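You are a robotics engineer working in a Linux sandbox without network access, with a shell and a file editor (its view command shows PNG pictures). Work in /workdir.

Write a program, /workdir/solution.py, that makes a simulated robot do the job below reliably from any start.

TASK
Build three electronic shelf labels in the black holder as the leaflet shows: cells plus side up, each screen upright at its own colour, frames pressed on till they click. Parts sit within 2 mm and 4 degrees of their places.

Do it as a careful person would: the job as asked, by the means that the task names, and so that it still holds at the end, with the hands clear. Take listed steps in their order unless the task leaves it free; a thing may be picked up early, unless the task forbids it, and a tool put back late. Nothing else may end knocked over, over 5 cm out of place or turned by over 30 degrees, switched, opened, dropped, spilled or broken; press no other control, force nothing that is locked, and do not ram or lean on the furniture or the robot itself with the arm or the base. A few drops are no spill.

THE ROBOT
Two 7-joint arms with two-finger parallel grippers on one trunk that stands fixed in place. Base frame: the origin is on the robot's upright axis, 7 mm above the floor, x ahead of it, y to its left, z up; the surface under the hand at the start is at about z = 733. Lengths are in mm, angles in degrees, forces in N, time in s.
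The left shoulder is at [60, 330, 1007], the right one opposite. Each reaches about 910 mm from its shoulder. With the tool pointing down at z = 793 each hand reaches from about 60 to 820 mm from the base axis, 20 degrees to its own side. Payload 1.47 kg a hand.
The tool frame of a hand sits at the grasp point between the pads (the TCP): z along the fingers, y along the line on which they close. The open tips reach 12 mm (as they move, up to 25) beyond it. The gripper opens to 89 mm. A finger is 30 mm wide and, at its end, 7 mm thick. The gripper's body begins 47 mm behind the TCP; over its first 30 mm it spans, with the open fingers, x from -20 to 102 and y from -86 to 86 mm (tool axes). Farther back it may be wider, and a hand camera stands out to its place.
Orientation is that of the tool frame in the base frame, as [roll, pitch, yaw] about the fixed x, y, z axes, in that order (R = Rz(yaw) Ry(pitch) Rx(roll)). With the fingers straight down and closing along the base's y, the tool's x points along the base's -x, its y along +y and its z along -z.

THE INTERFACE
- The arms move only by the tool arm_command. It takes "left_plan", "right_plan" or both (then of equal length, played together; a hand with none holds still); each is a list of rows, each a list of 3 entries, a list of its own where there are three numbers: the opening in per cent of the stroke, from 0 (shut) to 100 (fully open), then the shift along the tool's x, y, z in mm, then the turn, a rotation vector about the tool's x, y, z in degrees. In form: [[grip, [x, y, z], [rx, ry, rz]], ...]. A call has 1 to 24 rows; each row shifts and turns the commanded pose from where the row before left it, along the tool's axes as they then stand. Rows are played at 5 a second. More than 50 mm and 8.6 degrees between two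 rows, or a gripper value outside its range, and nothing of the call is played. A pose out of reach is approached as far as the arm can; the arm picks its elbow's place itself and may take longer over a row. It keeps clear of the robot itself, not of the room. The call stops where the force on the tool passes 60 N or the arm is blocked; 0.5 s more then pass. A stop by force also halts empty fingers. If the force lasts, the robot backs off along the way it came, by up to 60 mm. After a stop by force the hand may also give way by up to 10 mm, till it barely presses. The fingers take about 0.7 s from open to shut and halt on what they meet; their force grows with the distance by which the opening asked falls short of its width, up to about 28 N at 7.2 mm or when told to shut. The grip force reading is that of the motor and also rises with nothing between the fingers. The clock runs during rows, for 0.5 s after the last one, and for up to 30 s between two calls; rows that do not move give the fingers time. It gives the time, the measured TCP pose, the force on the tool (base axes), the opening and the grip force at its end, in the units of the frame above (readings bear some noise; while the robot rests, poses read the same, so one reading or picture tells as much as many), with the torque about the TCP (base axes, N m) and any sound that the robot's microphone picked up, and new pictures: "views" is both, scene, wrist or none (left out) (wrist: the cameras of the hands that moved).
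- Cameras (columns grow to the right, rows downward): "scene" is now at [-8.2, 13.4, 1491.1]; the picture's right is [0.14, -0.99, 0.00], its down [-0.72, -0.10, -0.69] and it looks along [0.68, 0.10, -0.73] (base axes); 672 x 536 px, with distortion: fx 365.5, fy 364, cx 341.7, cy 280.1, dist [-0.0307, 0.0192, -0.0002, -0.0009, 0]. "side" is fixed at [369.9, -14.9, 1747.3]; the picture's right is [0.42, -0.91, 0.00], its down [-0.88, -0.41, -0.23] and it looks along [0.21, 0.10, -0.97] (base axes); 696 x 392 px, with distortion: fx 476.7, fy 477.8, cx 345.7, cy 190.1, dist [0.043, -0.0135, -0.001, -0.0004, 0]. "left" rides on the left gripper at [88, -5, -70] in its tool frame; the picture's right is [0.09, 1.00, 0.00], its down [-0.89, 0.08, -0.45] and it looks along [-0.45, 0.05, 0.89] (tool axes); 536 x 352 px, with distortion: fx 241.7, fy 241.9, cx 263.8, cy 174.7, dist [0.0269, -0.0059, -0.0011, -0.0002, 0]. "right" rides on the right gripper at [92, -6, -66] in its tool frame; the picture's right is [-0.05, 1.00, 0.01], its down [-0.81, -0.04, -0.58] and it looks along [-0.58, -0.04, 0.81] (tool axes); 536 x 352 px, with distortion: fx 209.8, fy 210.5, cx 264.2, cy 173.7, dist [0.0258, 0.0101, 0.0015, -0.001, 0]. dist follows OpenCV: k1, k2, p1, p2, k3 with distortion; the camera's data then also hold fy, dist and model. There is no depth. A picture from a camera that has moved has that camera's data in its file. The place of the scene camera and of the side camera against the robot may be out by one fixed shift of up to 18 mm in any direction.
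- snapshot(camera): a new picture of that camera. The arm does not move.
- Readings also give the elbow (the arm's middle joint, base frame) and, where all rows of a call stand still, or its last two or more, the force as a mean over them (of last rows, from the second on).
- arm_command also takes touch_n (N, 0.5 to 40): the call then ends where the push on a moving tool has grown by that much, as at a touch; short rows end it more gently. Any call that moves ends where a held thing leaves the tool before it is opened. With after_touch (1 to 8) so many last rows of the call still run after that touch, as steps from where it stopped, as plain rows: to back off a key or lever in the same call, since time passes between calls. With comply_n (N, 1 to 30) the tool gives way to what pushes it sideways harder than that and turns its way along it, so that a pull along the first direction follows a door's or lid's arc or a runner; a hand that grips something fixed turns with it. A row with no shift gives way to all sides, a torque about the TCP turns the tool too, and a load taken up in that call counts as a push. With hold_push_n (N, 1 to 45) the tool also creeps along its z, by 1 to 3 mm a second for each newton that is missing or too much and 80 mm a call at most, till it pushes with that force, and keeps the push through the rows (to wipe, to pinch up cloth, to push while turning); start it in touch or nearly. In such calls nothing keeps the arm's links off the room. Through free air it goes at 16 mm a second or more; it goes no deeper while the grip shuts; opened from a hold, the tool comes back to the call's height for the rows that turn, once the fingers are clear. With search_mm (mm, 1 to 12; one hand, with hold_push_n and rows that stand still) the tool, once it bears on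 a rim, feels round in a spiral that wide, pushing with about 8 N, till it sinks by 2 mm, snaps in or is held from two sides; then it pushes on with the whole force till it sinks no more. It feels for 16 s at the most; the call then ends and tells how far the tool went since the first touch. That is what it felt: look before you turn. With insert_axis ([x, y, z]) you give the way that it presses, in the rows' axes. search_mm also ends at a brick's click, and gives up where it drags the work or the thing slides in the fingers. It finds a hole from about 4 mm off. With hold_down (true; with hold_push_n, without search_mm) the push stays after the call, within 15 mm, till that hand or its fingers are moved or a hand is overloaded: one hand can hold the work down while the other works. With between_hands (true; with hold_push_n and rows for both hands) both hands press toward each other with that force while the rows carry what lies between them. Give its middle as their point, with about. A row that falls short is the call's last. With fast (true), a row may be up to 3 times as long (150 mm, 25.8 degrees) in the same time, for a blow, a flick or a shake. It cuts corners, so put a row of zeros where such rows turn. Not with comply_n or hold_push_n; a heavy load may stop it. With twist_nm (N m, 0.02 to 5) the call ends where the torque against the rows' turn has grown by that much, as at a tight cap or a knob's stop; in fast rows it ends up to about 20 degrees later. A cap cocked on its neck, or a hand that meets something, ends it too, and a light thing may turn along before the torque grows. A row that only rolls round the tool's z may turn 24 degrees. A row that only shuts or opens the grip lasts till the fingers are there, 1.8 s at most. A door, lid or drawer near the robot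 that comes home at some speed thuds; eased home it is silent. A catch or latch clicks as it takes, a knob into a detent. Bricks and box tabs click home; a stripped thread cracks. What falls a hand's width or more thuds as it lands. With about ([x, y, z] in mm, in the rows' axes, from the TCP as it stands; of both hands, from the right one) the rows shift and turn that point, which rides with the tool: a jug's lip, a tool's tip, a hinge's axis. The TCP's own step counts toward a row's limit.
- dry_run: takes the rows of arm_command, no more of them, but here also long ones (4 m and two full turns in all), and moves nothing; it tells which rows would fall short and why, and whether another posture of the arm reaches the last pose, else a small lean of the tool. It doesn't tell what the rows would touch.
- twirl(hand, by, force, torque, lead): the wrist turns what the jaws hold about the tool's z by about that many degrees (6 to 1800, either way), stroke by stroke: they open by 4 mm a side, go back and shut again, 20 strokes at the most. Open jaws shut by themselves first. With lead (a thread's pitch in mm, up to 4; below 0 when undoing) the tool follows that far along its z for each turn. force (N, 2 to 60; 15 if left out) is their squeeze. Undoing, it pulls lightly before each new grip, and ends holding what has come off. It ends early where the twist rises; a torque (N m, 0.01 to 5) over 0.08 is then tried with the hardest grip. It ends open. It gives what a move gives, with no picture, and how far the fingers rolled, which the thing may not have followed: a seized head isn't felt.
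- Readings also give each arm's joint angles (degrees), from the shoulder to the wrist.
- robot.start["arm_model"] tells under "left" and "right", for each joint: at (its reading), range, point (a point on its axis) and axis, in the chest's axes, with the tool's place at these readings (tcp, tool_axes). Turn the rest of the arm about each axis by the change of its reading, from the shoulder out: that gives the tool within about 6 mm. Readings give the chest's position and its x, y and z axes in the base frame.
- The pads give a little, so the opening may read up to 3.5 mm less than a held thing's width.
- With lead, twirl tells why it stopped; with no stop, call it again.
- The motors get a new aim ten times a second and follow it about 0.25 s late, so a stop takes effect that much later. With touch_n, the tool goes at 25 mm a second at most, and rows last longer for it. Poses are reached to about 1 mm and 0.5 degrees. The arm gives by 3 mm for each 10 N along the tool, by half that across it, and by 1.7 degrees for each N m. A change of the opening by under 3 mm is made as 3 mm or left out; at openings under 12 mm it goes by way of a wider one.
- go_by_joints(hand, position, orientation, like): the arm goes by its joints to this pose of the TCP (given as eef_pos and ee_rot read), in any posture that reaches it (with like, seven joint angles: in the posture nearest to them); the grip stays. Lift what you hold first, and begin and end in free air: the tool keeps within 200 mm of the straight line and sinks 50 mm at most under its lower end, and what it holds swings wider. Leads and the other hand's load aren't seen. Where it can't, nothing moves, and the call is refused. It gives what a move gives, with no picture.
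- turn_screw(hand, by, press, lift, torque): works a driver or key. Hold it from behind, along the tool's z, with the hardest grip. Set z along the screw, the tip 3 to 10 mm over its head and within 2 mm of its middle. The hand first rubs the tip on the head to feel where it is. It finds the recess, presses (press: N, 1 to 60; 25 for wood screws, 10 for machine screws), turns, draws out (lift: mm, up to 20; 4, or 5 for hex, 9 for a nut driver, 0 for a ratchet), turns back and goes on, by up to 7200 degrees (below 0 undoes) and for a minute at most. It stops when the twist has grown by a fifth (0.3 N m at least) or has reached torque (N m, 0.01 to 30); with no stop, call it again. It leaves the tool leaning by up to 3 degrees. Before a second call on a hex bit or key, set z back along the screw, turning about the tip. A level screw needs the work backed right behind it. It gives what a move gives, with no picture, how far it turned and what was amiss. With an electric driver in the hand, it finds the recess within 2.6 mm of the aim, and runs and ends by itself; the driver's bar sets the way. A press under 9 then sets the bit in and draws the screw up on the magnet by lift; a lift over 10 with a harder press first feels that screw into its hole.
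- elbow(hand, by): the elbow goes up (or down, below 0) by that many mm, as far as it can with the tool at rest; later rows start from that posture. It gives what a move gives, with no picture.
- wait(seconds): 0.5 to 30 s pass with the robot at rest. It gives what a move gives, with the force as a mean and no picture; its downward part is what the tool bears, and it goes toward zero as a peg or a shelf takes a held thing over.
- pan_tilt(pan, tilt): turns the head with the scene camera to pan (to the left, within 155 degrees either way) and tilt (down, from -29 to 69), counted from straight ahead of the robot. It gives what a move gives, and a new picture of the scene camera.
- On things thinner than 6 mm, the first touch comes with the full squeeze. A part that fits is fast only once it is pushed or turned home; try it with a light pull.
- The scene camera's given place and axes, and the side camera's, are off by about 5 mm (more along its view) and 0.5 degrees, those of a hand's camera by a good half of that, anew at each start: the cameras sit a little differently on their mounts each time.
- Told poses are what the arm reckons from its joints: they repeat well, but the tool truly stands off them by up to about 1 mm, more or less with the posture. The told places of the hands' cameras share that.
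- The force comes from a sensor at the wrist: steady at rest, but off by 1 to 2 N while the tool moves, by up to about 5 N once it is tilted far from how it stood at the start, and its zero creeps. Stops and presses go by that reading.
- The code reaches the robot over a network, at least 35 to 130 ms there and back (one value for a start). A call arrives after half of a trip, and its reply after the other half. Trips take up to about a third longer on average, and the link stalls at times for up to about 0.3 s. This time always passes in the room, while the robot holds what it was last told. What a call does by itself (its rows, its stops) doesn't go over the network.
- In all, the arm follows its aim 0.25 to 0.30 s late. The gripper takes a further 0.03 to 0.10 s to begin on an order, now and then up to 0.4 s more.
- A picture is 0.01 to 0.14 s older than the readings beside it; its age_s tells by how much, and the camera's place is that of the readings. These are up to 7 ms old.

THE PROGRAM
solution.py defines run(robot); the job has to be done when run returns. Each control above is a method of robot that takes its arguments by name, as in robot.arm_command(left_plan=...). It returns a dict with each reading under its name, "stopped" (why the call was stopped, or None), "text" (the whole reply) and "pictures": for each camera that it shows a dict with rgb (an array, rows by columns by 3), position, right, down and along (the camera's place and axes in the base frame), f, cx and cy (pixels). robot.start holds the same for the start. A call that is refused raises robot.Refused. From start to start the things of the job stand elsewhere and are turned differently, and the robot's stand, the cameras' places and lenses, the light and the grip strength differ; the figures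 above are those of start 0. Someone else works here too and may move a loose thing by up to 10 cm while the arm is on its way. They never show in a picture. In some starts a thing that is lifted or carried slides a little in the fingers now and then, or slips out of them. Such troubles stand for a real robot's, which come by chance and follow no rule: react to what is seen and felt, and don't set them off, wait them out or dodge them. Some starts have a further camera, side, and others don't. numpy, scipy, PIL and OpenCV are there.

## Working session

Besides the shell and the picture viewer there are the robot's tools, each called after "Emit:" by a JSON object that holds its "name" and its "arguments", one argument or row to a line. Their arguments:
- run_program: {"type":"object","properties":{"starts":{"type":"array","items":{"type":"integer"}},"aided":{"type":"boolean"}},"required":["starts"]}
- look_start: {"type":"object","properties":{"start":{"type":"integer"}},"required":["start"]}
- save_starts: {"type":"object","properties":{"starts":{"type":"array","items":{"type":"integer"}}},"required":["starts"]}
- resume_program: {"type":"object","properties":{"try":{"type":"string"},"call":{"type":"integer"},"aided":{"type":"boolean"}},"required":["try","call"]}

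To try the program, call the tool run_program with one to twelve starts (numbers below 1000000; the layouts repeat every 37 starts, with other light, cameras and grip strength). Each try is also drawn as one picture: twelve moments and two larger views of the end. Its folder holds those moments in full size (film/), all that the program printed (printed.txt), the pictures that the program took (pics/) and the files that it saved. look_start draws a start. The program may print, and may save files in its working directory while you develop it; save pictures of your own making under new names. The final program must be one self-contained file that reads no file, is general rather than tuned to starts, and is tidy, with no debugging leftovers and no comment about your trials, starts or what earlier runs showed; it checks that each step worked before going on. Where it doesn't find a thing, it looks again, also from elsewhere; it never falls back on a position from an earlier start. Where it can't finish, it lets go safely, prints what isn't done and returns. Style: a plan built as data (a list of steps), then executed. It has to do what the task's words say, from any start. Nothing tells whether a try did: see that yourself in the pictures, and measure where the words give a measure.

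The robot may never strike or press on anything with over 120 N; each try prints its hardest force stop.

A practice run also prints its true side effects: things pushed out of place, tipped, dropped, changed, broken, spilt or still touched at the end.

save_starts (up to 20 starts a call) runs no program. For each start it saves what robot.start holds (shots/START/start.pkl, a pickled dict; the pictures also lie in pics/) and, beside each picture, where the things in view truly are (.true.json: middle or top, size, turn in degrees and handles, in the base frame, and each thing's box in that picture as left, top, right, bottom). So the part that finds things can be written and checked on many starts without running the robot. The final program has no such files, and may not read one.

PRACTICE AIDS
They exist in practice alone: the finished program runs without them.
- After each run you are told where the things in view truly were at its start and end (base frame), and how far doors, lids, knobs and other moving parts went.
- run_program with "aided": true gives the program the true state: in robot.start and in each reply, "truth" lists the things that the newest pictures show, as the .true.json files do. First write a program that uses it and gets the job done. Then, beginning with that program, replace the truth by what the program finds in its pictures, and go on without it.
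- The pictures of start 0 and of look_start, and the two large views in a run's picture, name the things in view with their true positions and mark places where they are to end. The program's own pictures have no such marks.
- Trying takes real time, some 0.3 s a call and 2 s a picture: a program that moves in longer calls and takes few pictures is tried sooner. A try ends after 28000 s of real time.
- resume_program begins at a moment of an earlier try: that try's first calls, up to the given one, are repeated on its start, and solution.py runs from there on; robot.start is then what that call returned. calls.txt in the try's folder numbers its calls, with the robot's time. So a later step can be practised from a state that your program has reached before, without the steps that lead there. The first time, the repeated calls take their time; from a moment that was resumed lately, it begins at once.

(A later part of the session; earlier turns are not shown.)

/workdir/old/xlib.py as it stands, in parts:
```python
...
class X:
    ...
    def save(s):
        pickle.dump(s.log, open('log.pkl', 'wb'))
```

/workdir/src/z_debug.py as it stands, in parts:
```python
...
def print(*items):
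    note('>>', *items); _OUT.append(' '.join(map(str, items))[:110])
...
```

```bash
cd /workdir; ls runs/045_start62/film | tr '\n' ' '; awk '/fit a frame in label 2/{p=1} /fit a frame in label 3/{exit} p' runs/044_start62/log.txt | grep -E "leg|off|down" | sed -E 's/ +/ /g' | cut -c1-120 | head -24; python - <<'E'
from PIL import Image
im=Image.open('runs/045_start62/film.png');print(im.size);w,h=im.size
im.crop((0,int(h*0.58),w,h)).resize((1100,int(1100*h*.42/w))).save('v/a.png')
E
```

```text
00_0s.png 01_37s.png 02_64s.png 03_103s.png 04_150s.png 05_188s.png 06_262s.png 07_326s.png 08_449s.png 09_616s.png 10_685s.png 11_774s.png  leg right cost 0.03 lean 20.00 twist -1.47 [ 611.68 -260.04 740.33] [705.53 -19.76 757.95]
 down [0.68 0.18 8.07] [ 0.7 -0.7 0.3]
 down [-0.12 0.18 9.47] [ 0.6 -0.6 -0.4]
 down [0.19 0.29 9.87] [ 0.6 -0.7 -0.4]
 down [ 0.58 -0.01 8.87] [ 0.6 -1. 0.2]
 down [-0.11 -0.02 8.47] [ 0.6 -0.8 0.2]
>> fit a frame in label 2: the part does not go down into its seat
 off [-2. 0.13 0.33] [-0.12 0.01 -0.26] [1.7, 23.8, 4.8, 125.5, -10.2, 12.2, 9.8]
 down [ 0.6 -0.07 7.15] [ 0.8 -0.9 0.2]
 off [-1.57 -0.69 -0.3 ] [ 0.1 -0.1 -0.3] [-13.7, -19.1, -5.4, 121.4, -1.7, 77.6, -18.1]
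 off [-0.51 1.36 -0.51] [ 0.05 0.41 -0.02] [18.3, 38.1, 11.3, 99.1, -38.8, 24.6, 53.2]
 off [ 2.03 -2.09 -0.4 ] [0.3 0. 0. ] [-15.5, -18.2, -4.0, 120.6, -1.0, 77.6, -19.1]
 leg right cost 0.03 lean 20.00 twist -1.51 [ 611.53 -260.04 740.05] [705.53 -19.76 757.95]
 off [-1.37 0.45 -0.64] [-0.01 0.1 0.02] [0.2, 29.0, 5.0, 125.6, -18.1, 5.9, 16.0]
 down [0.14 0.36 0.55] [ 0.8 -1.1 0.2]
(1280, 1000)
```

View /workdir/v/a.png

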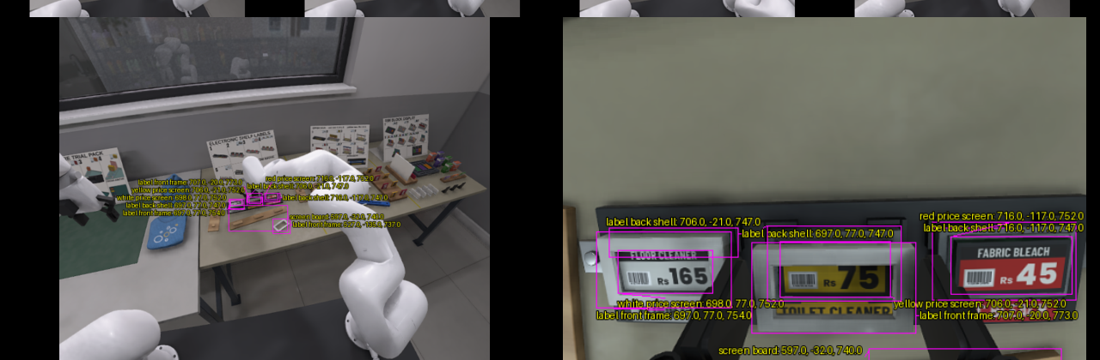

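```bash
cd /workdir && ls && wc -l src/*.py && cat mk.sh && cat src/a_base.py src/b_models.py
```

```text
cal.pkl
cal0.npy
cells.npy
crop.py
dets.pkl
dets2.pkl
discs.pkl
e1.py
e2.py
e3.py
e4.py
e5.py
e6.py
e7.py
ed.py
ends.py
exp
final.py
geo.py
holders.pkl
inhand.pkl
inj.py
lg.sh
lv.py
mk.sh
mkexp.py
old
pics
runs
scr.pkl
shots
show.py
showh.py
sol.py
solution.py
src
st.py
start0
t1.py
t10.py
t11.py
t12.py
t13.py
t14.py
t15.py
t16.py
t17.py
t18.py
t19.py
t2.py
t20.py
t21.py
t22.py
t23.py
t24.py
t25.py
t26.py
t27.py
t28.py
t3.py
t30.py
t31.py
t32.py
t33.py
t34.py
t4.py
t40.py
t41.py
t42.py
t43.py
t44.py
t45.py
t5.py
t6.py
t7.py
t8.py
t9.py
tr.py
v
vw.py
  130 src/a_base.py
   68 src/b_models.py
  298 src/c_vision.py
  196 src/d_hand.py
   78 src/e_route.py
  158 src/f_bench.py
  509 src/g_job.py
   41 src/h_plan.py
   47 src/z_debug.py
 1525 total
cat src/[a-k]_*.py > sol.py
cat sol.py src/z_debug.py > solution.py
printf '\n\ndef note(*a): pass\n' >> sol.py
cat src/[a-k]_*.py | grep -v '#D$' > final.py
"""Build three electronic shelf labels in the black holder.

The hands work leaning forward: that lengthens their reach, makes the hand
cameras look down, and lets the low corners of the fingers (the "nip") hold
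flat parts by their upper edge. Parts are found and measured by fitting edge
models to the pictures. Lengths are in mm, angles in degrees, forces in N.
"""
from collections import namedtuple
from contextlib import contextmanager
from itertools import product

import cv2
import numpy as np
from scipy import fft
from scipy.ndimage import gaussian_filter, gaussian_filter1d, maximum_filter
from scipy.optimize import least_squares, linear_sum_assignment
from scipy.spatial.transform import Rotation

UP = np.array([0.0, 0.0, 1.0])


class Setback(Exception):
    """Something did not go as planned; the step looks again and retries."""


# ---------------------------------------------------------------- geometry

def turn(vector):
    return Rotation.from_rotvec(vector, degrees=True).as_matrix()


def turn_vector(matrix):
    return Rotation.from_matrix(matrix).as_rotvec(degrees=True)


def spin(angle):
    cos, sin = np.cos(np.radians(angle)), np.sin(np.radians(angle))
    return np.array([[cos, -sin, 0], [sin, cos, 0], [0, 0, 1]])


def toward(heading):
    return spin(heading)[:, 0]


def heading_of(vector):
    return float(np.degrees(np.arctan2(vector[1], vector[0])))


def wrap(angle, period=360.0):
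    return (angle + period / 2) % period - period / 2


def apart(a, b):
    """Distance of two points as seen from above."""
    return float(np.hypot(a[0] - b[0], a[1] - b[1]))


class Pose:
    """A position with three axes."""

    def __init__(self, at, axes=np.eye(3)):
        self.at, self.axes = np.array(at, float), np.array(axes, float)

    def __call__(self, points):
        return np.asarray(points, float) @ self.axes.T + self.at

    def __matmul__(self, other):
        return Pose(self(other.at), self.axes @ other.axes)

    def inverse(self):
        return Pose(-self.at @ self.axes, self.axes.T)

    def shifted(self, by):
        return Pose(self.at + by, self.axes)

    def spun(self, angle):
        return Pose(self.at, self.axes @ spin(angle))

    def levelled(self):
        return Pose(self.at, spin(self.yaw))

    def blended(self, other, share):
        """The pose this share of the way to the other."""
        change = self.inverse() @ other
        return self @ Pose(share * change.at, turn(share * turn_vector(change.axes)))

    @property
    def yaw(self):
        return heading_of(self.axes[:, 0])

    @property
    def tilt(self):
        return float(np.degrees(np.arccos(np.clip(self.axes[2, 2], -1, 1))))


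# ---------------------------------------------------------------- the hand's shape

STROKE = 88.7
FINGER_HALF_WIDTH = 15.0


def tip_length(opening):
    """How far the finger tips stand beyond the TCP; they swing on 55 mm links."""
    return np.sqrt(55.0 ** 2 - (35.5 - (STROKE - opening) / 2) ** 2) - 29.7


def leaning(heading, lean):
    """Tool axes with the camera toward heading and the tips leaning that way."""
    return spin(heading) @ np.diag([1.0, -1.0, -1.0]) @ turn([0, lean, 0])


def nip(opening):
    """The point between the fingers' low corners, in the tool's axes."""
    return np.array([-FINGER_HALF_WIDTH, 0, tip_length(opening)])


def nip_at(point, heading, lean, opening):
    """The tool pose that puts the nip at this point."""
    axes = leaning(heading, lean)
    return Pose(point - axes @ nip(opening), axes)


def tool_heading(tool):
    return heading_of(tool.axes[:, 1]) + 90


def tool_pose(reading, side):
    axes = Rotation.from_euler('xyz', reading[side + '_ee_rot'], degrees=True).as_matrix()
    return Pose(reading[side + '_eef_pos'], axes)


# ---------------------------------------------------------------- the parts' shapes
# Proportions only: all are multiplied by the scale measured on the holder.
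# A part's origin is the middle of its top face (for the shell: of its deck).

LIGHT, DARK, YELLOW, ANY, RED_LINE = range(5)
BAYS = (-1, 0, 1)
BAY_PITCH = 95.2
POCKET_OFFSET = 14.3
STRIP_OFFSET = -35.0
PANEL_OFFSET = -3.8


def edge(start, end, z, cue, weight=1.0, wall=0.0):
    """Rows of point, outward normal, cue, weight and the height of the wall below; the inside lies to the left."""
    start, end = np.array(start, float), np.array(end, float)
    length = np.linalg.norm(end - start)
    along = (end - start) / length
    count = max(1, round(length / 4))
    return [[*(start + along * length * (i + 0.5) / count), z, along[1], -along[0], 0, cue, weight, wall]
            for i in range(count)]


def rectangle(x, y, width, depth, z, cue, weight=1.0, wall=0.0, hole=False):
    corners = [(x + sx * width / 2, y + sy * depth / 2) for sx, sy in ((-1, -1), (1, -1), (1, 1), (-1, 1))]
    if hole:
        corners.reverse()
    return [row for i in range(4) for row in edge(corners[i - 1], corners[i], z, cue, weight, wall)]


def circle(x, radius, z, cue, weight=1.0, wall=0.0):
    return [[x + radius * np.cos(a), radius * np.sin(a), z, np.cos(a), np.sin(a), 0, cue, weight, wall]
            for a in np.arange(20) * np.pi / 10]


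Shape = namedtuple('Shape', 'name length width height period edges')

STRIP = Shape('strip', 80.4, 15.4, 0.0, 180, np.array(rectangle(0, 0, 80.4, 15.4, 0, LIGHT)))
HOLDER = Shape('holder', 295.0, 79.0, 8.0, 360, np.array(
    [row for bay in (-1, 0, 1) for row in rectangle(bay * BAY_PITCH, STRIP_OFFSET, 80.4, 15.4, 0, LIGHT)]
    + edge((147.5, -44), (147.5, -14), 0, DARK) + edge((147.5, 14), (147.5, 35), 0, DARK)
    + edge((-147.5, 35), (-147.5, 14), 0, DARK) + edge((-147.5, -14), (-147.5, -44), 0, DARK)
    + edge((147.5, 35), (-147.5, 35), 0, DARK, 0.5)))
SHELL = Shape('shell', 74.0, 42.0, 8.4, 180, np.array(
    rectangle(0, 0, 74, 42, 0, ANY, 0.5, wall=8.4)
    + [row for x in (-POCKET_OFFSET, POCKET_OFFSET)
       for row in rectangle(x, 0, 4.6, 15.8, -5, YELLOW) + circle(x, 12.9, -0.5, ANY, 0.15)]))
CELL = Shape('cell', 24.5, 24.5, 5.0, 0, np.array(
    circle(0, 8.75, 0, RED_LINE) + circle(0, 12.25, -0.5, ANY, 0.1)))
DISC = CELL._replace(name='disc', edges=np.array(circle(0, 12.25, -0.5, ANY)))  # a cell's plain minus side
SCREEN = Shape('screen', 60.0, 30.0, 5.0, 360, np.array(
    rectangle(0, PANEL_OFFSET, 55.6, 18.1, 0, LIGHT) + rectangle(0, 0, 60, 30, 0, DARK, 0.3)))
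FRAME = Shape('frame', 74.0, 42.0, 8.2, 180, np.array(
    rectangle(0, 0, 73.6, 41.7, -0.2, LIGHT, wall=8.4)
    + rectangle(0, 0, 55.2, 25.1, -1.7, LIGHT, wall=0.6, hole=True)))


def silhouette(shape, pose, eye):
    """The shape as it shows from eye: walls that face the eye end at their foot."""
    edges = shape.edges.copy()
    edges[:, 2] -= edges[:, 8] * (((pose.inverse()(eye) - edges[:, :3]) * edges[:, 3:6]).sum(1) > 0)
    return shape._replace(edges=edges)


def corners(shape, pose, scale, margin=1.0):
    """The corners of the box that holds a part."""
    half = np.array([shape.length, shape.width]) * scale / 2 + margin
    return pose([(*half * signs, z) for signs in product((-1, 1), (-1, 1)) for z in (0, -shape.height * scale)])
```

```bash
cd /workdir && cat src/c_vision.py
```

```text
# ---------------------------------------------------------------- seeing

class View:
    """One picture with its camera. mount corrects the camera's told place and turn."""

    def __init__(self, picture, mount=np.zeros(6), tool=None, opening=STROKE):
        self.rgb = np.asarray(picture['rgb'], np.float32)
        u, _, vt = np.linalg.svd(np.array([picture[k] for k in ('right', 'down', 'along')], float).T)
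        self.told = Pose(picture['position'], u @ vt)
        self.camera = self.told @ Pose(mount[:3], turn(mount[3:]))
        self.focal = np.array([picture['f'], picture.get('fy', picture['f'])])
        self.centre = np.array([picture['cx'], picture['cy']])
        self.dist = np.array(picture.get('dist', np.zeros(5)), float)
        self.tool = tool
        self.clear = np.zeros(self.rgb.shape[:2], np.float32)
        self.clear[2:-2, 2:-2] = 1
        if tool is not None:
            self._hide_fingers(opening)

    def _hide_fingers(self, opening):
        tip = tip_length(opening)
        for side in (-1, 1):
            self.hide(self.tool([(x, side * (opening / 2 + y), z) for x in (-17, 17)
                                 for y, z in ((-0.5, tip), (9, tip), (-0.5, -35), (22, -35))]))

    def hide(self, points):
        """Disregard what lies behind the body that these points span."""
        cv2.fillConvexPoly(self.clear, cv2.convexHull(np.round(self.project(points)).astype(np.int32)), 0)

    def project(self, points):
        local = (points - self.camera.at) @ self.camera.axes
        depth = np.maximum(local[..., 2], 1.0)
        x, y = local[..., 0] / depth, local[..., 1] / depth
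        k1, k2, p1, p2, k3 = self.dist
        r2 = np.minimum(x * x + y * y, 3.0)
        gain = 1 + r2 * (k1 + r2 * (k2 + r2 * k3))
        cross = 2 * np.clip(x * y, -3, 3)
        bent = np.stack([x * gain + p1 * cross + p2 * (r2 + 2 * np.minimum(x * x, 3)),
                         y * gain + p2 * cross + p1 * (r2 + 2 * np.minimum(y * y, 3))], -1)
        return bent * self.focal + self.centre

    def sample(self, points):
        """Colours at a 2D array of points, and whether each is in plain view."""
        where = self.project(points).astype(np.float32)
        colours = cv2.remap(self.rgb, where, None, cv2.INTER_CUBIC, borderMode=cv2.BORDER_REPLICATE)
        return np.maximum(colours, 0), cv2.remap(self.clear, where, None, cv2.INTER_LINEAR) > 0.99

    def pixel_size(self, point):
        return max(float((point - self.camera.at) @ self.camera.axes[:, 2]), 50.0) / self.focal[0]


def cues(colours):
    """Lightness, yellowness and redness."""
    r, g, b = np.moveaxis(colours + 8, -1, 0)
    return r, 2 * (r - b) / (r + b), 2 * (r - g) / (r + g)


def trace_edges(view, shape, pose, scale, reach):
    """Search across each model edge; give the pixels found, their trust and visibility."""
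    points = pose(shape.edges[:, :3] * scale)
    normals = shape.edges[:, 3:6] @ pose.axes.T
    tangents = np.cross(pose.axes[:, 2], normals)
    pixel = view.pixel_size(pose.at)
    step, margin = pixel / 4, 10
    half = int(max(reach, 1.5 * pixel) / step) + 1
    offsets = np.arange(-half - margin, half + margin + 1) * step
    lines = points[:, None] + offsets[:, None] * normals[:, None]
    samples = [view.sample(lines + aside * tangents[:, None]) for aside in (-1.1, -0.55, 0, 0.55, 1.1)]
    visible = samples[2][1][:, half + margin - 7:half + margin + 8].all(1)
    visible &= (shape.edges[:, 6] != DARK) | (((view.camera.at - points) * normals).sum(1) < 0)
    light, yellow, red = cues(np.mean([colours for colours, _ in samples], 0))
    light = light / light.mean(1, keepdims=True)
    light, yellow = (-8 * gaussian_filter1d(c, 3.0, order=1) for c in (light, yellow))
    answers = np.array([light, -light, yellow, np.hypot(light, yellow), -50 * gaussian_filter1d(red, 4.0, order=2)])
    rows = np.arange(len(points))
    answer = answers[shape.edges[:, 6].astype(int), rows][:, margin:-margin]
    best = answer.argmax(1)
    inner = np.clip(best, 1, 2 * half - 1)
    before, peak, after = (answer[rows, inner + k] for k in (-1, 0, 1))
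    shift = (inner - half + np.clip((after - before) / np.maximum(4 * peak - 2 * (before + after), 1e-9), -1, 1)) * step
    strength = np.maximum(peak, 0) * (best == inner) * visible
    return view.project(points + shift[:, None] * normals), strength ** 2 / (strength ** 2 + 0.05 ** 2), visible


Fit = namedtuple('Fit', 'pose scale quality support')
LEVEL = (5, 5, 8, 0, 0, 5)
FREE = (5, 5, 8, 8, 8, 5)


def fit(view, shape, guess, scale, freedom=LEVEL, reach=3.0, scale_freedom=0.0):
    """Refine a pose on the picture's edges. freedom: how far it may be off along and about x, y, z."""
    shape = silhouette(shape, guess, view.camera.at)
    spread = np.array([*freedom, scale_freedom], float)
    loose = np.flatnonzero(spread)
    weights = shape.edges[:, 7]
    glare = np.array([0.3, -0.3, 0.3, 0, 0])[shape.edges[:, 6].astype(int)]

    def unpack(values):
        change = np.zeros(7)
        change[loose] = values * spread[loose]
        return guess @ Pose(change[:3], turn(change[3:6])), scale + change[6]

    def pixels(values, along=0.0):
        pose, size = unpack(values)
        return view.project(pose(shape.edges[:, :3] * size + along * np.cross(UP, shape.edges[:, 3:6])))

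    solved = np.zeros(len(loose) + 1)
    for span, tolerance in ((reach, reach), (reach, 1.5), (reach * 0.6, 0.8), (1.3, 0.4), (1.0, 0.3)):
        values = solved[:-1]
        found, trust, visible = trace_edges(view, shape, *unpack(values), span)
        here = pixels(values)
        tangent = pixels(values, 0.5) - here
        across = tangent[:, ::-1] * (-1, 1) / np.maximum(np.linalg.norm(tangent, axis=1, keepdims=True), 1e-9)
        slopes = np.array([((pixels(values + 1e-3 * unit) - here) * across).sum(1) / 1e-3
                           for unit in np.eye(len(loose))] + [glare]).T
        wanted = ((found - here) * across).sum(1) + slopes[:, :-1] @ values
        for _ in range(6):
            miss = wanted - slopes @ solved
            weighted = slopes.T * (weights * trust / (1 + (miss / tolerance) ** 2) ** 2 / 0.3 ** 2)
            solved = np.linalg.solve(weighted @ slopes + np.eye(len(solved)), weighted @ wanted)
    agreed = weights * trust / (1 + (miss / 0.7) ** 4)
    pose, size = unpack(solved[:-1])
    fit.debug = (miss, trust, solved[-1] * 0.3)  #D
    return Fit(pose, size, agreed.sum() / max(weights @ visible, 0.4 * weights.sum()), agreed.sum() / weights.sum())


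def locate(view, shape, guess, scale):
    """The best fit near a guess; a tilt is believed only where it fits much better."""
    tilted = fit(view, shape, fit(view, shape, guess, scale, FREE, 4).pose, scale, FREE, 4)
    level = max((fit(view, shape, pose.levelled(), scale, LEVEL, 4) for pose in (guess, tilted.pose)),
                key=lambda found: found.quality)
    return tilted if tilted.quality > level.quality + 0.1 else level


def edge_fields(colours):
    """For each cue, the edges' outward normals as complex numbers (squared where they have no sign)."""
    def unit(field, floor):
        return field / np.hypot(abs(field), floor)

    light, yellow, red = cues(colours)
    light, yellow = (-gaussian_filter(c, 0.9, (1, 0)) - 1j * gaussian_filter(c, 0.9, (0, 1))
                     for c in (np.log(light), yellow))
    ridge = gaussian_filter(red, 1.1, (0, 2)) - gaussian_filter(red, 1.1, (2, 0)) - 2j * gaussian_filter(red, 1.1, (1, 1))
    return (unit(light, 0.03), unit(-light, 0.03), unit(yellow, 0.03),
            unit(light ** 2 + yellow ** 2, 0.0006), unit(ridge, 0.01))


def rough_poses(view, shape, middle, extent, scale, count):
    """The level poses within extent of middle at which the shape's edges match best."""
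    step = 1.6 if shape.period else 1.2
    size = fft.next_fast_len(int(2 * (extent + 50) / step))
    ticks = (np.arange(size) - size / 2) * step
    grid = middle + np.stack(np.broadcast_arrays(ticks[:, None], ticks, 0), -1)
    colours, visible = view.sample(grid)
    fields = edge_fields(colours)
    spectra = {cue: fft.fft2((fields[cue] * visible).astype(np.complex64)) for cue in set(shape.edges[:, 6].astype(int))}
    best, best_yaw = np.zeros((size, size)), np.zeros((size, size))
    for yaw in np.arange(0, max(shape.period, 1), 6):
        total = 0
        for cue, spectrum in spectra.items():
            edges = shape.edges[shape.edges[:, 6] == cue]
            cells = np.round(-edges[:, :3] @ spin(yaw).T * scale / step).astype(int)
            normals = (edges[:, 3] - 1j * edges[:, 4]) * np.exp(-1j * np.radians(yaw))
            kernel = np.zeros((size, size), np.complex64)
            np.add.at(kernel, (cells[:, 0], cells[:, 1]), edges[:, 7] * normals ** (1 if cue < ANY else 2))
            total = total + spectrum * fft.fft2(kernel)
        score = fft.ifft2(total).real / shape.edges[:, 7].sum()
        best_yaw[score > best] = yaw
        best = np.maximum(best, score)
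    peaks = (best == maximum_filter(best, int(16 / step))) & (best > 0.2) & (np.hypot(ticks[:, None], ticks) < extent)
    order = np.argsort(-best[peaks])[:count]
    return [Pose(at, spin(yaw)) for at, yaw in zip(grid[peaks][order], best_yaw[peaks][order])]


def patch(view, pose, scale, xs, ys):
    """The colours of a rectangle on a part's top."""
    points = np.stack(np.broadcast_arrays(np.linspace(*xs, 40)[:, None], np.linspace(*ys, 8), 0), -1)
    return view.sample(pose(points * scale))[0]


def unevenness(colours):
    """How much the lightness varies over a patch, an even slope aside."""
    light = cues(colours)[0]
    return (light + np.flip(light)).std() / (2 * light.mean())


HUES = {'white': (0.05, 0.0), 'yellow': (0.85, 0.15), 'red': (0.6, 0.55)}


def hue_misses(colours):
    """How far these colours are from each of the hues."""
    return np.linalg.norm(np.subtract(cues(np.median(colours, (0, 1)))[1:], list(HUES.values())), axis=1)


def colour_of(view, shape, pose, scale):
    """A screen's colour; other parts have none."""
    return list(HUES)[hue_misses(patch(view, pose, scale, (-25, -3), (1.3, 3.5))).argmin()] if shape is SCREEN else None


def strip_colours(view, holder, scale):
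    """The colour of each bay's strip."""
    strips = [holder @ Pose((bay * BAY_PITCH * scale, STRIP_OFFSET * scale, 0)) for bay in BAYS]
    _, hues = linear_sum_assignment([hue_misses(patch(view, strip, scale, (-38, 38), (-6, 6))) for strip in strips])
    return {bay: list(HUES)[hue] for bay, hue in zip(BAYS, hues)}


def half_turned(screen, scale):
    """A screen's pose after half a turn about the middle of its coloured panel."""
    return screen @ Pose((0, 2 * PANEL_OFFSET * scale, 0), spin(180))


def looks_right(view, shape, pose, scale):
    """Whether the top is a cell's grey, a frame's white, or a screen's with its lettered header at the far side."""
    def shade(xs, ys):
        return patch(view, pose, scale, xs, ys).mean((0, 1))

    if not shape.period:
        top = patch(view, pose, scale, (-7, 7), (-7, 7))
        _, yellow, red = cues(top)
        plain = unevenness(top) < 0.045 and red.std() < 0.025
        return abs(yellow.mean()) < 0.33 and abs(red.mean()) < 0.27 and (plain or shape is CELL)
    if shape is FRAME:
        return min(shade((-30, 30), ys)[1] for ys in ((-19, -15), (15, 19))) > 0.72 * np.percentile(view.rgb[..., 1], 99)
    if shape is SCREEN:
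        panel, letters = shade((-25, -3), (1.3, 3.5))[0], shade((-18, 18), (7.7, 10.7))[0]
        corner = max(shade(xs, (7.7, 13.2))[0] for xs in ((-27, -22), (22, 27)))
        return corner < 0.65 * panel and letters > corner + 0.18 * panel
    return True


def search_cells(view, middle, extent, scale, count):
    """Discs, rated by their outline and their red ring, which fades with distance."""
    fits = []
    for pose in rough_poses(view, CELL, middle, extent, scale, count) + rough_poses(view, DISC, middle, extent, scale, count):
        ring, disc = (fit(view, shape, pose, scale, (2, 2, 1, 0, 0, 0), 2) for shape in (CELL, DISC))
        fits.append(max(ring, disc, key=lambda found: found.quality)._replace(quality=(ring.quality + disc.quality) / 2))
    return fits


def search(view, shape, middle, extent, scale, count, astray):
    """Fits of the shape around middle. A part that is astray may lie at any height or slant."""
    if shape is CELL:
        fits = search_cells(view, middle, extent, scale, count + 4)
    else:
        fits = [fit(view, shape, pose, scale, (5, 5, 1, 0, 0, 5))
                for pose in rough_poses(view, shape, middle, extent, scale, count)]
    if shape is SCREEN:
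        fits += [fit(view, shape, half_turned(found.pose, scale), scale) for found in fits]
    if astray:
        fits += [locate(view, shape, found.pose, scale) for found in fits if found.quality > 0.3]
    return [found for found in fits if found.support > 0.45 and abs(found.pose.at[2] - middle[2]) < 15
            and looks_right(view, shape, found.pose, scale)]


def open_ways(view, point, scale):
    """The headings from a cell at this point, first those in which the bare table lies next to it."""
    def shades(colours):
        light, yellow, red = cues(colours)
        return np.stack([0.3 * np.log(light), yellow, red], -1)

    table = shades(np.median(view.rgb, (0, 1)))
    return sorted(range(0, 360, 20), key=lambda heading: np.mean(
        abs(shades(patch(view, Pose(point, spin(heading)), scale, (15, 45), (-10, 10))) - table)))


def search_holder(view, middle):
    """The best fit of the holder, grown from any of its strips."""
    fits = []
    for scale in (0.92, 1.0, 1.08):
        for pose in rough_poses(view, STRIP, middle, 330, scale, 4):
            strip = fit(view, STRIP, pose, scale, (5, 5, 0, 0, 0, 5), 4, 0.06)
            axes = spin(wrap(strip.pose.yaw - heading_of(pose.at) + 90, 180) + heading_of(pose.at) - 90)
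            for bay in (-1, 0, 1) if strip.quality > 0.6 else ():
                guess = Pose(strip.pose.at - axes @ (bay * BAY_PITCH, STRIP_OFFSET, 0) * strip.scale, axes)
                fits.append(fit(view, HOLDER, guess, strip.scale, (5, 5, 0, 0, 0, 2), 4, 0.03))
    return max(fits, key=lambda found: found.support, default=None)


def solve_mount(sightings, plate_height):
    """Camera mount, holder pose and scale from (told camera, holder fit) pairs and the felt plate height."""
    first = sightings[0][1]

    def unpack(values):
        return values[:6], Pose(first.pose.at + values[6:9], spin(first.pose.yaw + values[9])), first.scale + values[10]

    def misses(values):
        mount, holder, scale = unpack(values)
        found = [mount / (3, 3, 5, 0.3, 0.3, 0.3)]
        if plate_height is not None:
            found.append([(holder.at[2] - plate_height) / 0.2])
        for camera, seen in sightings:
            relative = camera.inverse() @ seen.pose
            pose = camera @ Pose(mount[:3], turn(mount[3:])) @ Pose(relative.at * scale / seen.scale, relative.axes)
            found += [(pose.at - holder.at) / 0.5, turn_vector(holder.axes.T @ pose.axes)[1:] / (0.2, 0.1)]
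        return np.concatenate(found)

    return unpack(least_squares(misses, np.zeros(11), loss='soft_l1', f_scale=2).x)
```

```bash
cd /workdir && cat src/d_hand.py src/e_route.py
```

```text
# ---------------------------------------------------------------- moving

WRIST_OFFSET = (76.0, 247.0)
WRIST_RANGE = (170.0, 638.0)
REST_POSTURE = (-15, -19, -4, 121, -1, 77, -19)
ARM_YIELD = (0.00216, 0.00216, 0.002)
WRIST_YIELD = 0.105
STILL = [0.0, 0.0, 0.0]


class Hand:
    """One arm. aim is the pose that the robot's next rows start from."""

    def __init__(self, robot, side):
        self.robot, self.side = robot, side
        self.outward = 1 if side == 'left' else -1
        chest = Pose(robot.start['chest position'], np.transpose(robot.start['chest axes']))
        self.shoulder = chest(robot.start['arm_model'][side]['point'][0])
        self.rest = Pose(self.shoulder + (360, 130 * self.outward, 50), leaning(0, 0))
        self.reading = robot.start
        self.aim = self.pose
        self.lens = self.pose.inverse()(robot.start['pictures'][side]['position'])
        self.asked_opening = min(self.opening, STROKE)
        self.mount = np.zeros(6)
        self.holder = None
        self.clicks = 0

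    @property
    def pose(self):
        return tool_pose(self.reading, self.side)

    @property
    def opening(self):
        return self.reading[self.side + '_opening']

    @property
    def force(self):
        return np.array(self.reading[self.side + '_wrist_force'])

    @property
    def resting(self):
        return np.linalg.norm(self.pose.at - self.rest.at) < 5

    def stretch(self, pose):
        """Distance from shoulder to wrist with the tool at this pose."""
        arm = pose.at - WRIST_OFFSET[1] * pose.axes[:, 2] - self.shoulder
        axial = arm @ pose.axes[:, 2]
        return float(np.hypot(np.sqrt(max(arm @ arm - axial ** 2, 0)) - WRIST_OFFSET[0], axial))

    def bearing(self, pose):
        return heading_of(pose.at - self.shoulder)

    def twist(self, pose):
        """Roughly the last joint's angle at this pose."""
        return wrap(tool_heading(pose) - self.bearing(pose))

    def within_reach(self, pose):
        """The pose, drawn in or pushed out as far as the arm needs."""
        outward = toward(self.bearing(pose))
        for _ in range(200):
            stretch = self.stretch(pose)
            if WRIST_RANGE[0] <= stretch <= WRIST_RANGE[1]:
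                break
            pose = pose.shifted(outward * (3 if stretch < WRIST_RANGE[0] else -3))
        return pose

    def lens_at(self, point, heading, lean=30):
        """The tool pose that brings the camera as near to this point as it can come."""
        axes = leaning(heading, lean)
        return self.within_reach(Pose(point - axes @ self.lens, axes))

    def overhead(self, pose):
        """The pose raised to the height at which the hand travels over everything."""
        return self.within_reach(pose.shifted(UP * max(self.rest.at[2] - 70 - pose.at[2], 0)))

    def _row(self, shift=STILL, rotation=STILL):
        return [100 * self.asked_opening / STROKE, list(shift), list(rotation)]

    def _rows(self, goals, step, angle_step=8.0):
        rows, last = [], self.aim
        for goal in goals:
            start = last
            swing = self.twist(goal) - self.twist(start) + wrap(self.bearing(goal) - self.bearing(start))
            if abs(wrap(swing)) < 10:
                swing = wrap(swing)
            nod = turn_vector((spin(swing) @ start.axes).T @ goal.axes)
            count = 1 + int(max(np.linalg.norm(goal.at - start.at) / step, (abs(swing) + np.linalg.norm(nod)) / angle_step))
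            for share in np.arange(1, count + 1) / count:
                pose = Pose(start.at + share * (goal.at - start.at), spin(share * swing) @ start.axes @ turn(share * nod))
                change, last = last.inverse() @ pose, pose
                rows.append(self._row(change.at.tolist(), turn_vector(change.axes).tolist()))
        return rows

    def _play(self, rows, **options):
        for first in range(0, len(rows), 24):
            self.reading = self.robot.arm_command(**{self.side + '_plan': rows[first:first + 24]}, **options)
            self.clicks += any(word in str(self.reading.get('heard')) for word in ('snap', 'click'))
            if self.reading.get('heard') or (self.reading['stopped'] and 'was asked' not in self.reading['stopped']): note('    !', self.reading.get('heard') or '', self.reading['stopped'], self.reading['time_s'])  #D
            if self.reading['stopped']:
                self.aim = self.pose
                return False
        return True

    def can_follow(self, goals):
        reply = self.robot.dry_run(**{self.side + '_plan': self._rows(goals, 1000, 60)[:24]})
        if self.side + ' hand would fall short' in reply: note('    dry', reply[self.side + ' hand would fall short'][:150])  #D
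        return self.side + ' hand would fall short' not in reply

    def try_move(self, *goals, step=40.0, **options):
        """Pass through the goals; False if the hand was stopped or fell short."""
        if not self._play(self._rows(goals, step), **options):
            return False
        goal = goals[-1]
        miss, skew = self.pose.at - goal.at, turn_vector(self.pose.axes @ goal.axes.T)
        arrived = np.linalg.norm(miss) < 5
        share = 0.3 if np.linalg.norm(miss) < 1.5 else 1.0
        self.aim = Pose(goal.at + share * miss, turn(share * skew) @ goal.axes)
        if share == 1: note('    off', miss, skew, self.reading[self.side + '_joint angles'])  #D
        return arrived

    def move(self, *goals, **options):
        if not self.try_move(*goals, **options) and (self.reading['stopped'] or not self.try_move(goals[-1], **options)):
            raise Setback(self.reading['stopped'] or f'the {self.side} hand fell short')

    def settle(self, goal, tolerance):
        """Every move ends a little off; hop until one ends close to the goal."""
        for hop in range(12):
            if np.linalg.norm((self.pose.at - goal.at) * (1, 1, 0.4)) < tolerance * (1 + hop / 12):
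                return
            self.move(goal.shifted(3 * UP), goal, step=3.5)

    def feel_down(self, goal, force=3.0):
        """Sink slowly till the hand or its load touches; how far above the goal that is."""
        self.try_move(goal, step=1.0, touch_n=force)
        return self.pose.at[2] - goal.at[2]

    def draw(self, shift):
        """Draw what the finger tips touch along, with a light push."""
        start = self.aim
        self.try_move(start.shifted(-2 * UP), start.shifted(shift - 2.5 * UP), start.shifted(shift), step=1.0)

    def _load(self, pose, force):
        """Push straight down with the tool, which is held up at pose. The arm yields about its shoulder."""
        arm = pose.at - self.shoulder
        moment = np.cross(UP, arm) * force / 1000
        aim = Pose(pose.at + np.cross(moment, arm) * ARM_YIELD - 2 * UP, turn(moment * WRIST_YIELD) @ pose.axes)
        rows, self.aim = self._rows([aim], 12), aim
        return self._play(rows)

    def bear_down(self, forces, travel):
        """Push the held part down ever harder, till it clicks or the pads slide, and ease off."""
        start, clicks = self.pose, self.clicks
        for force in forces:
            free = self._load(start, force)
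            note('      bear', force, self.pose.at - start.at, self.force, self.opening)  #D
            if not free or self.clicks > clicks or start.at[2] - self.pose.at[2] > travel:
                break
        self.try_move(start.shifted((self.pose.at - start.at) * UP), step=12)
        note('      eased', self.pose.at - start.at, self.force, self.opening)  #D

    def press(self, force):
        """Push down once with the finger tips and come back. Tips that have slid apart are opened first."""
        start = self.pose
        self._load(start, force)
        note('      press', force, self.pose.at - start.at, self.force, self.opening, self.reading[self.side + '_joint angles'][4:])  #D
        if self.opening > self.asked_opening + 7:
            self.set_opening(self.opening + 10)
        self.try_move(start.shifted(UP), step=15)

    def pause(self, rows=2):
        self._play([self._row()] * rows)

    def set_opening(self, opening):
        self.asked_opening = float(np.clip(opening, 0, STROKE))
        self.pause()

    def look(self):
        self.pause(1)
        picture = self.robot.snapshot(camera=self.side)['pictures'][self.side]
        return View(picture, self.mount, self.pose, self.opening)

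    def retire(self):
        """Go to the resting place, and undo the joints' drift toward their limits there."""
        above = self.overhead(self.aim)
        wound = max(abs(self.twist(above)), abs(self.reading[self.side + '_joint angles'][6])) > 110
        self.try_move(self.aim.shifted(25 * UP), above, Pose(self.rest.at, above.axes) if wound else self.rest)
        drift = np.abs(np.subtract(self.reading[self.side + '_joint angles'], REST_POSTURE)).max()
        if drift > 20 and self.pose.at[2] > self.rest.at[2] - 80:
            angles = Rotation.from_matrix(self.rest.axes).as_euler('xyz', degrees=True)
            try:
                self.reading = self.robot.go_by_joints(hand=self.side, position=self.rest.at.tolist(),
                                                       orientation=angles.tolist(), like=list(REST_POSTURE))
                self.aim = self.pose
            except self.robot.Refused:
                self.try_move(self.rest)


# ---------------------------------------------------------------- choosing how to carry

Leg = namedtuple('Leg', 'cost hand shape grip width start end')
GRIP_DEPTH = {'shell': 5.5, 'cell': 5.0, 'disc': 5.0, 'screen': 4.5, 'frame': 5.5}
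LEANS = (0, 10, 15, 20, 25, 30, 35, 42)
USUAL_LEAN = 20
LENGTHWISE, CROSSWISE = (0, 180), (90, 270)
STOPOVER_COST = 8.0


def grip_pose(shape, width, lean):
    """The tool in a part's axes, with the pads' patches of contact centred on the part."""
    depth, slope = GRIP_DEPTH[shape.name], np.radians(lean)
    along = np.linspace(0, 2 * FINGER_HALF_WIDTH, 31)
    setback = np.average(along, weights=np.maximum(depth - along * np.sin(slope), 0)) * np.cos(slope)
    if lean and not shape.period:
        setback = 4.0
        depth += setback * np.tan(slope)
    return nip_at(np.array([0, -setback, -depth]), 90, lean, width)


def stand_off(tool, rise):
    """The pose behind and above, from which the camera has a clear view of what the tool would take."""
    return tool.shifted(rise * UP - 50 * toward(tool_heading(tool)))


def strain(hand, tool):
    """How awkward this pose is for the arm; infinite if it is out of reach."""
    far, near, twist = hand.stretch(tool.shifted(15 * UP)), hand.stretch(stand_off(tool, 25)), abs(hand.twist(tool))
    if far > WRIST_RANGE[1] or near < WRIST_RANGE[0] or twist > 155:
        return np.inf
    return (max(far - 590, 0) / 25) ** 2 + (max(250 - near, 0) / 45) ** 2 + (twist / 110) ** 2


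def legs(hands, shape, scale, start, end, sides=LENGTHWISE, best_lean=USUAL_LEAN):
    """All ways to take a part from start to end in one grasp, cheapest first."""
    found = []
    for hand, lean, side in product(hands, LEANS[shape is SHELL:], sides if shape.period else (0,)):
        width = scale * (shape.width if side % 180 else shape.length)
        grip = Pose(STILL, spin(side)) @ grip_pose(shape, width, lean)
        cost = ((lean - best_lean) / 12) ** 2 + (3 if side % 180 else 0)
        chosen = []
        for pose, may_flip in ((start, False), (end, shape.period == 180)):
            turns = {0: 0, 180: 0} if may_flip else {0: 0} if shape.period else {0: 0, -15: 0.5, 15: 0.5, -30: 2, 30: 2}
            price, angle = min((strain(hand, pose.spun(angle) @ grip) + extra, angle) for angle, extra in turns.items())
            cost += price
            chosen.append(pose.spun(angle))
            if np.isinf(cost):
                break
        else:
            found.append(Leg(cost, hand, shape, grip, width, *chosen))
    return sorted(found, key=lambda leg: leg.cost)


def stopover_legs(hands, shape, scale, start, seat, spots, sides):
    """First legs to a spot where the part can be set down and grasped anew, cheapest first."""
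    found = []
    for spot, angle in product(spots, range(0, 360, 30)):
        stop = Pose(spot, spin(start.yaw + angle))
        onward = legs(hands, shape, scale, stop, seat)
        if onward and (angle or apart(spot, start.at) > 20):
            extra = STOPOVER_COST + onward[0].cost + abs(wrap(angle, 180)) / 45
            found += [leg._replace(cost=leg.cost + extra) for leg in legs(hands, shape, scale, start, stop, sides)[:2]]
    return sorted(found, key=lambda leg: leg.cost)


def upending_legs(hands, scale, spots):
    """Ways to grasp a cell at a spot with the hand leaning far, and to stand it on its rim there; cheapest first."""
    width = DISC.width * scale
    grip = nip_at(np.array([0, 3, -DISC.height]), 90, 68, width)
    found = []
    for hand, spot, yaw in product(hands, spots, range(0, 360, 20)):
        start = Pose(spot, spin(yaw))
        end = start @ Pose(width / 2 * UP, turn((-93, 0, 0)))
        found.append(Leg(strain(hand, start @ grip) + strain(hand, end @ grip), hand, DISC, grip, width, start, end))
    return sorted((leg for leg in found if np.isfinite(leg.cost)), key=lambda leg: leg.cost)
```

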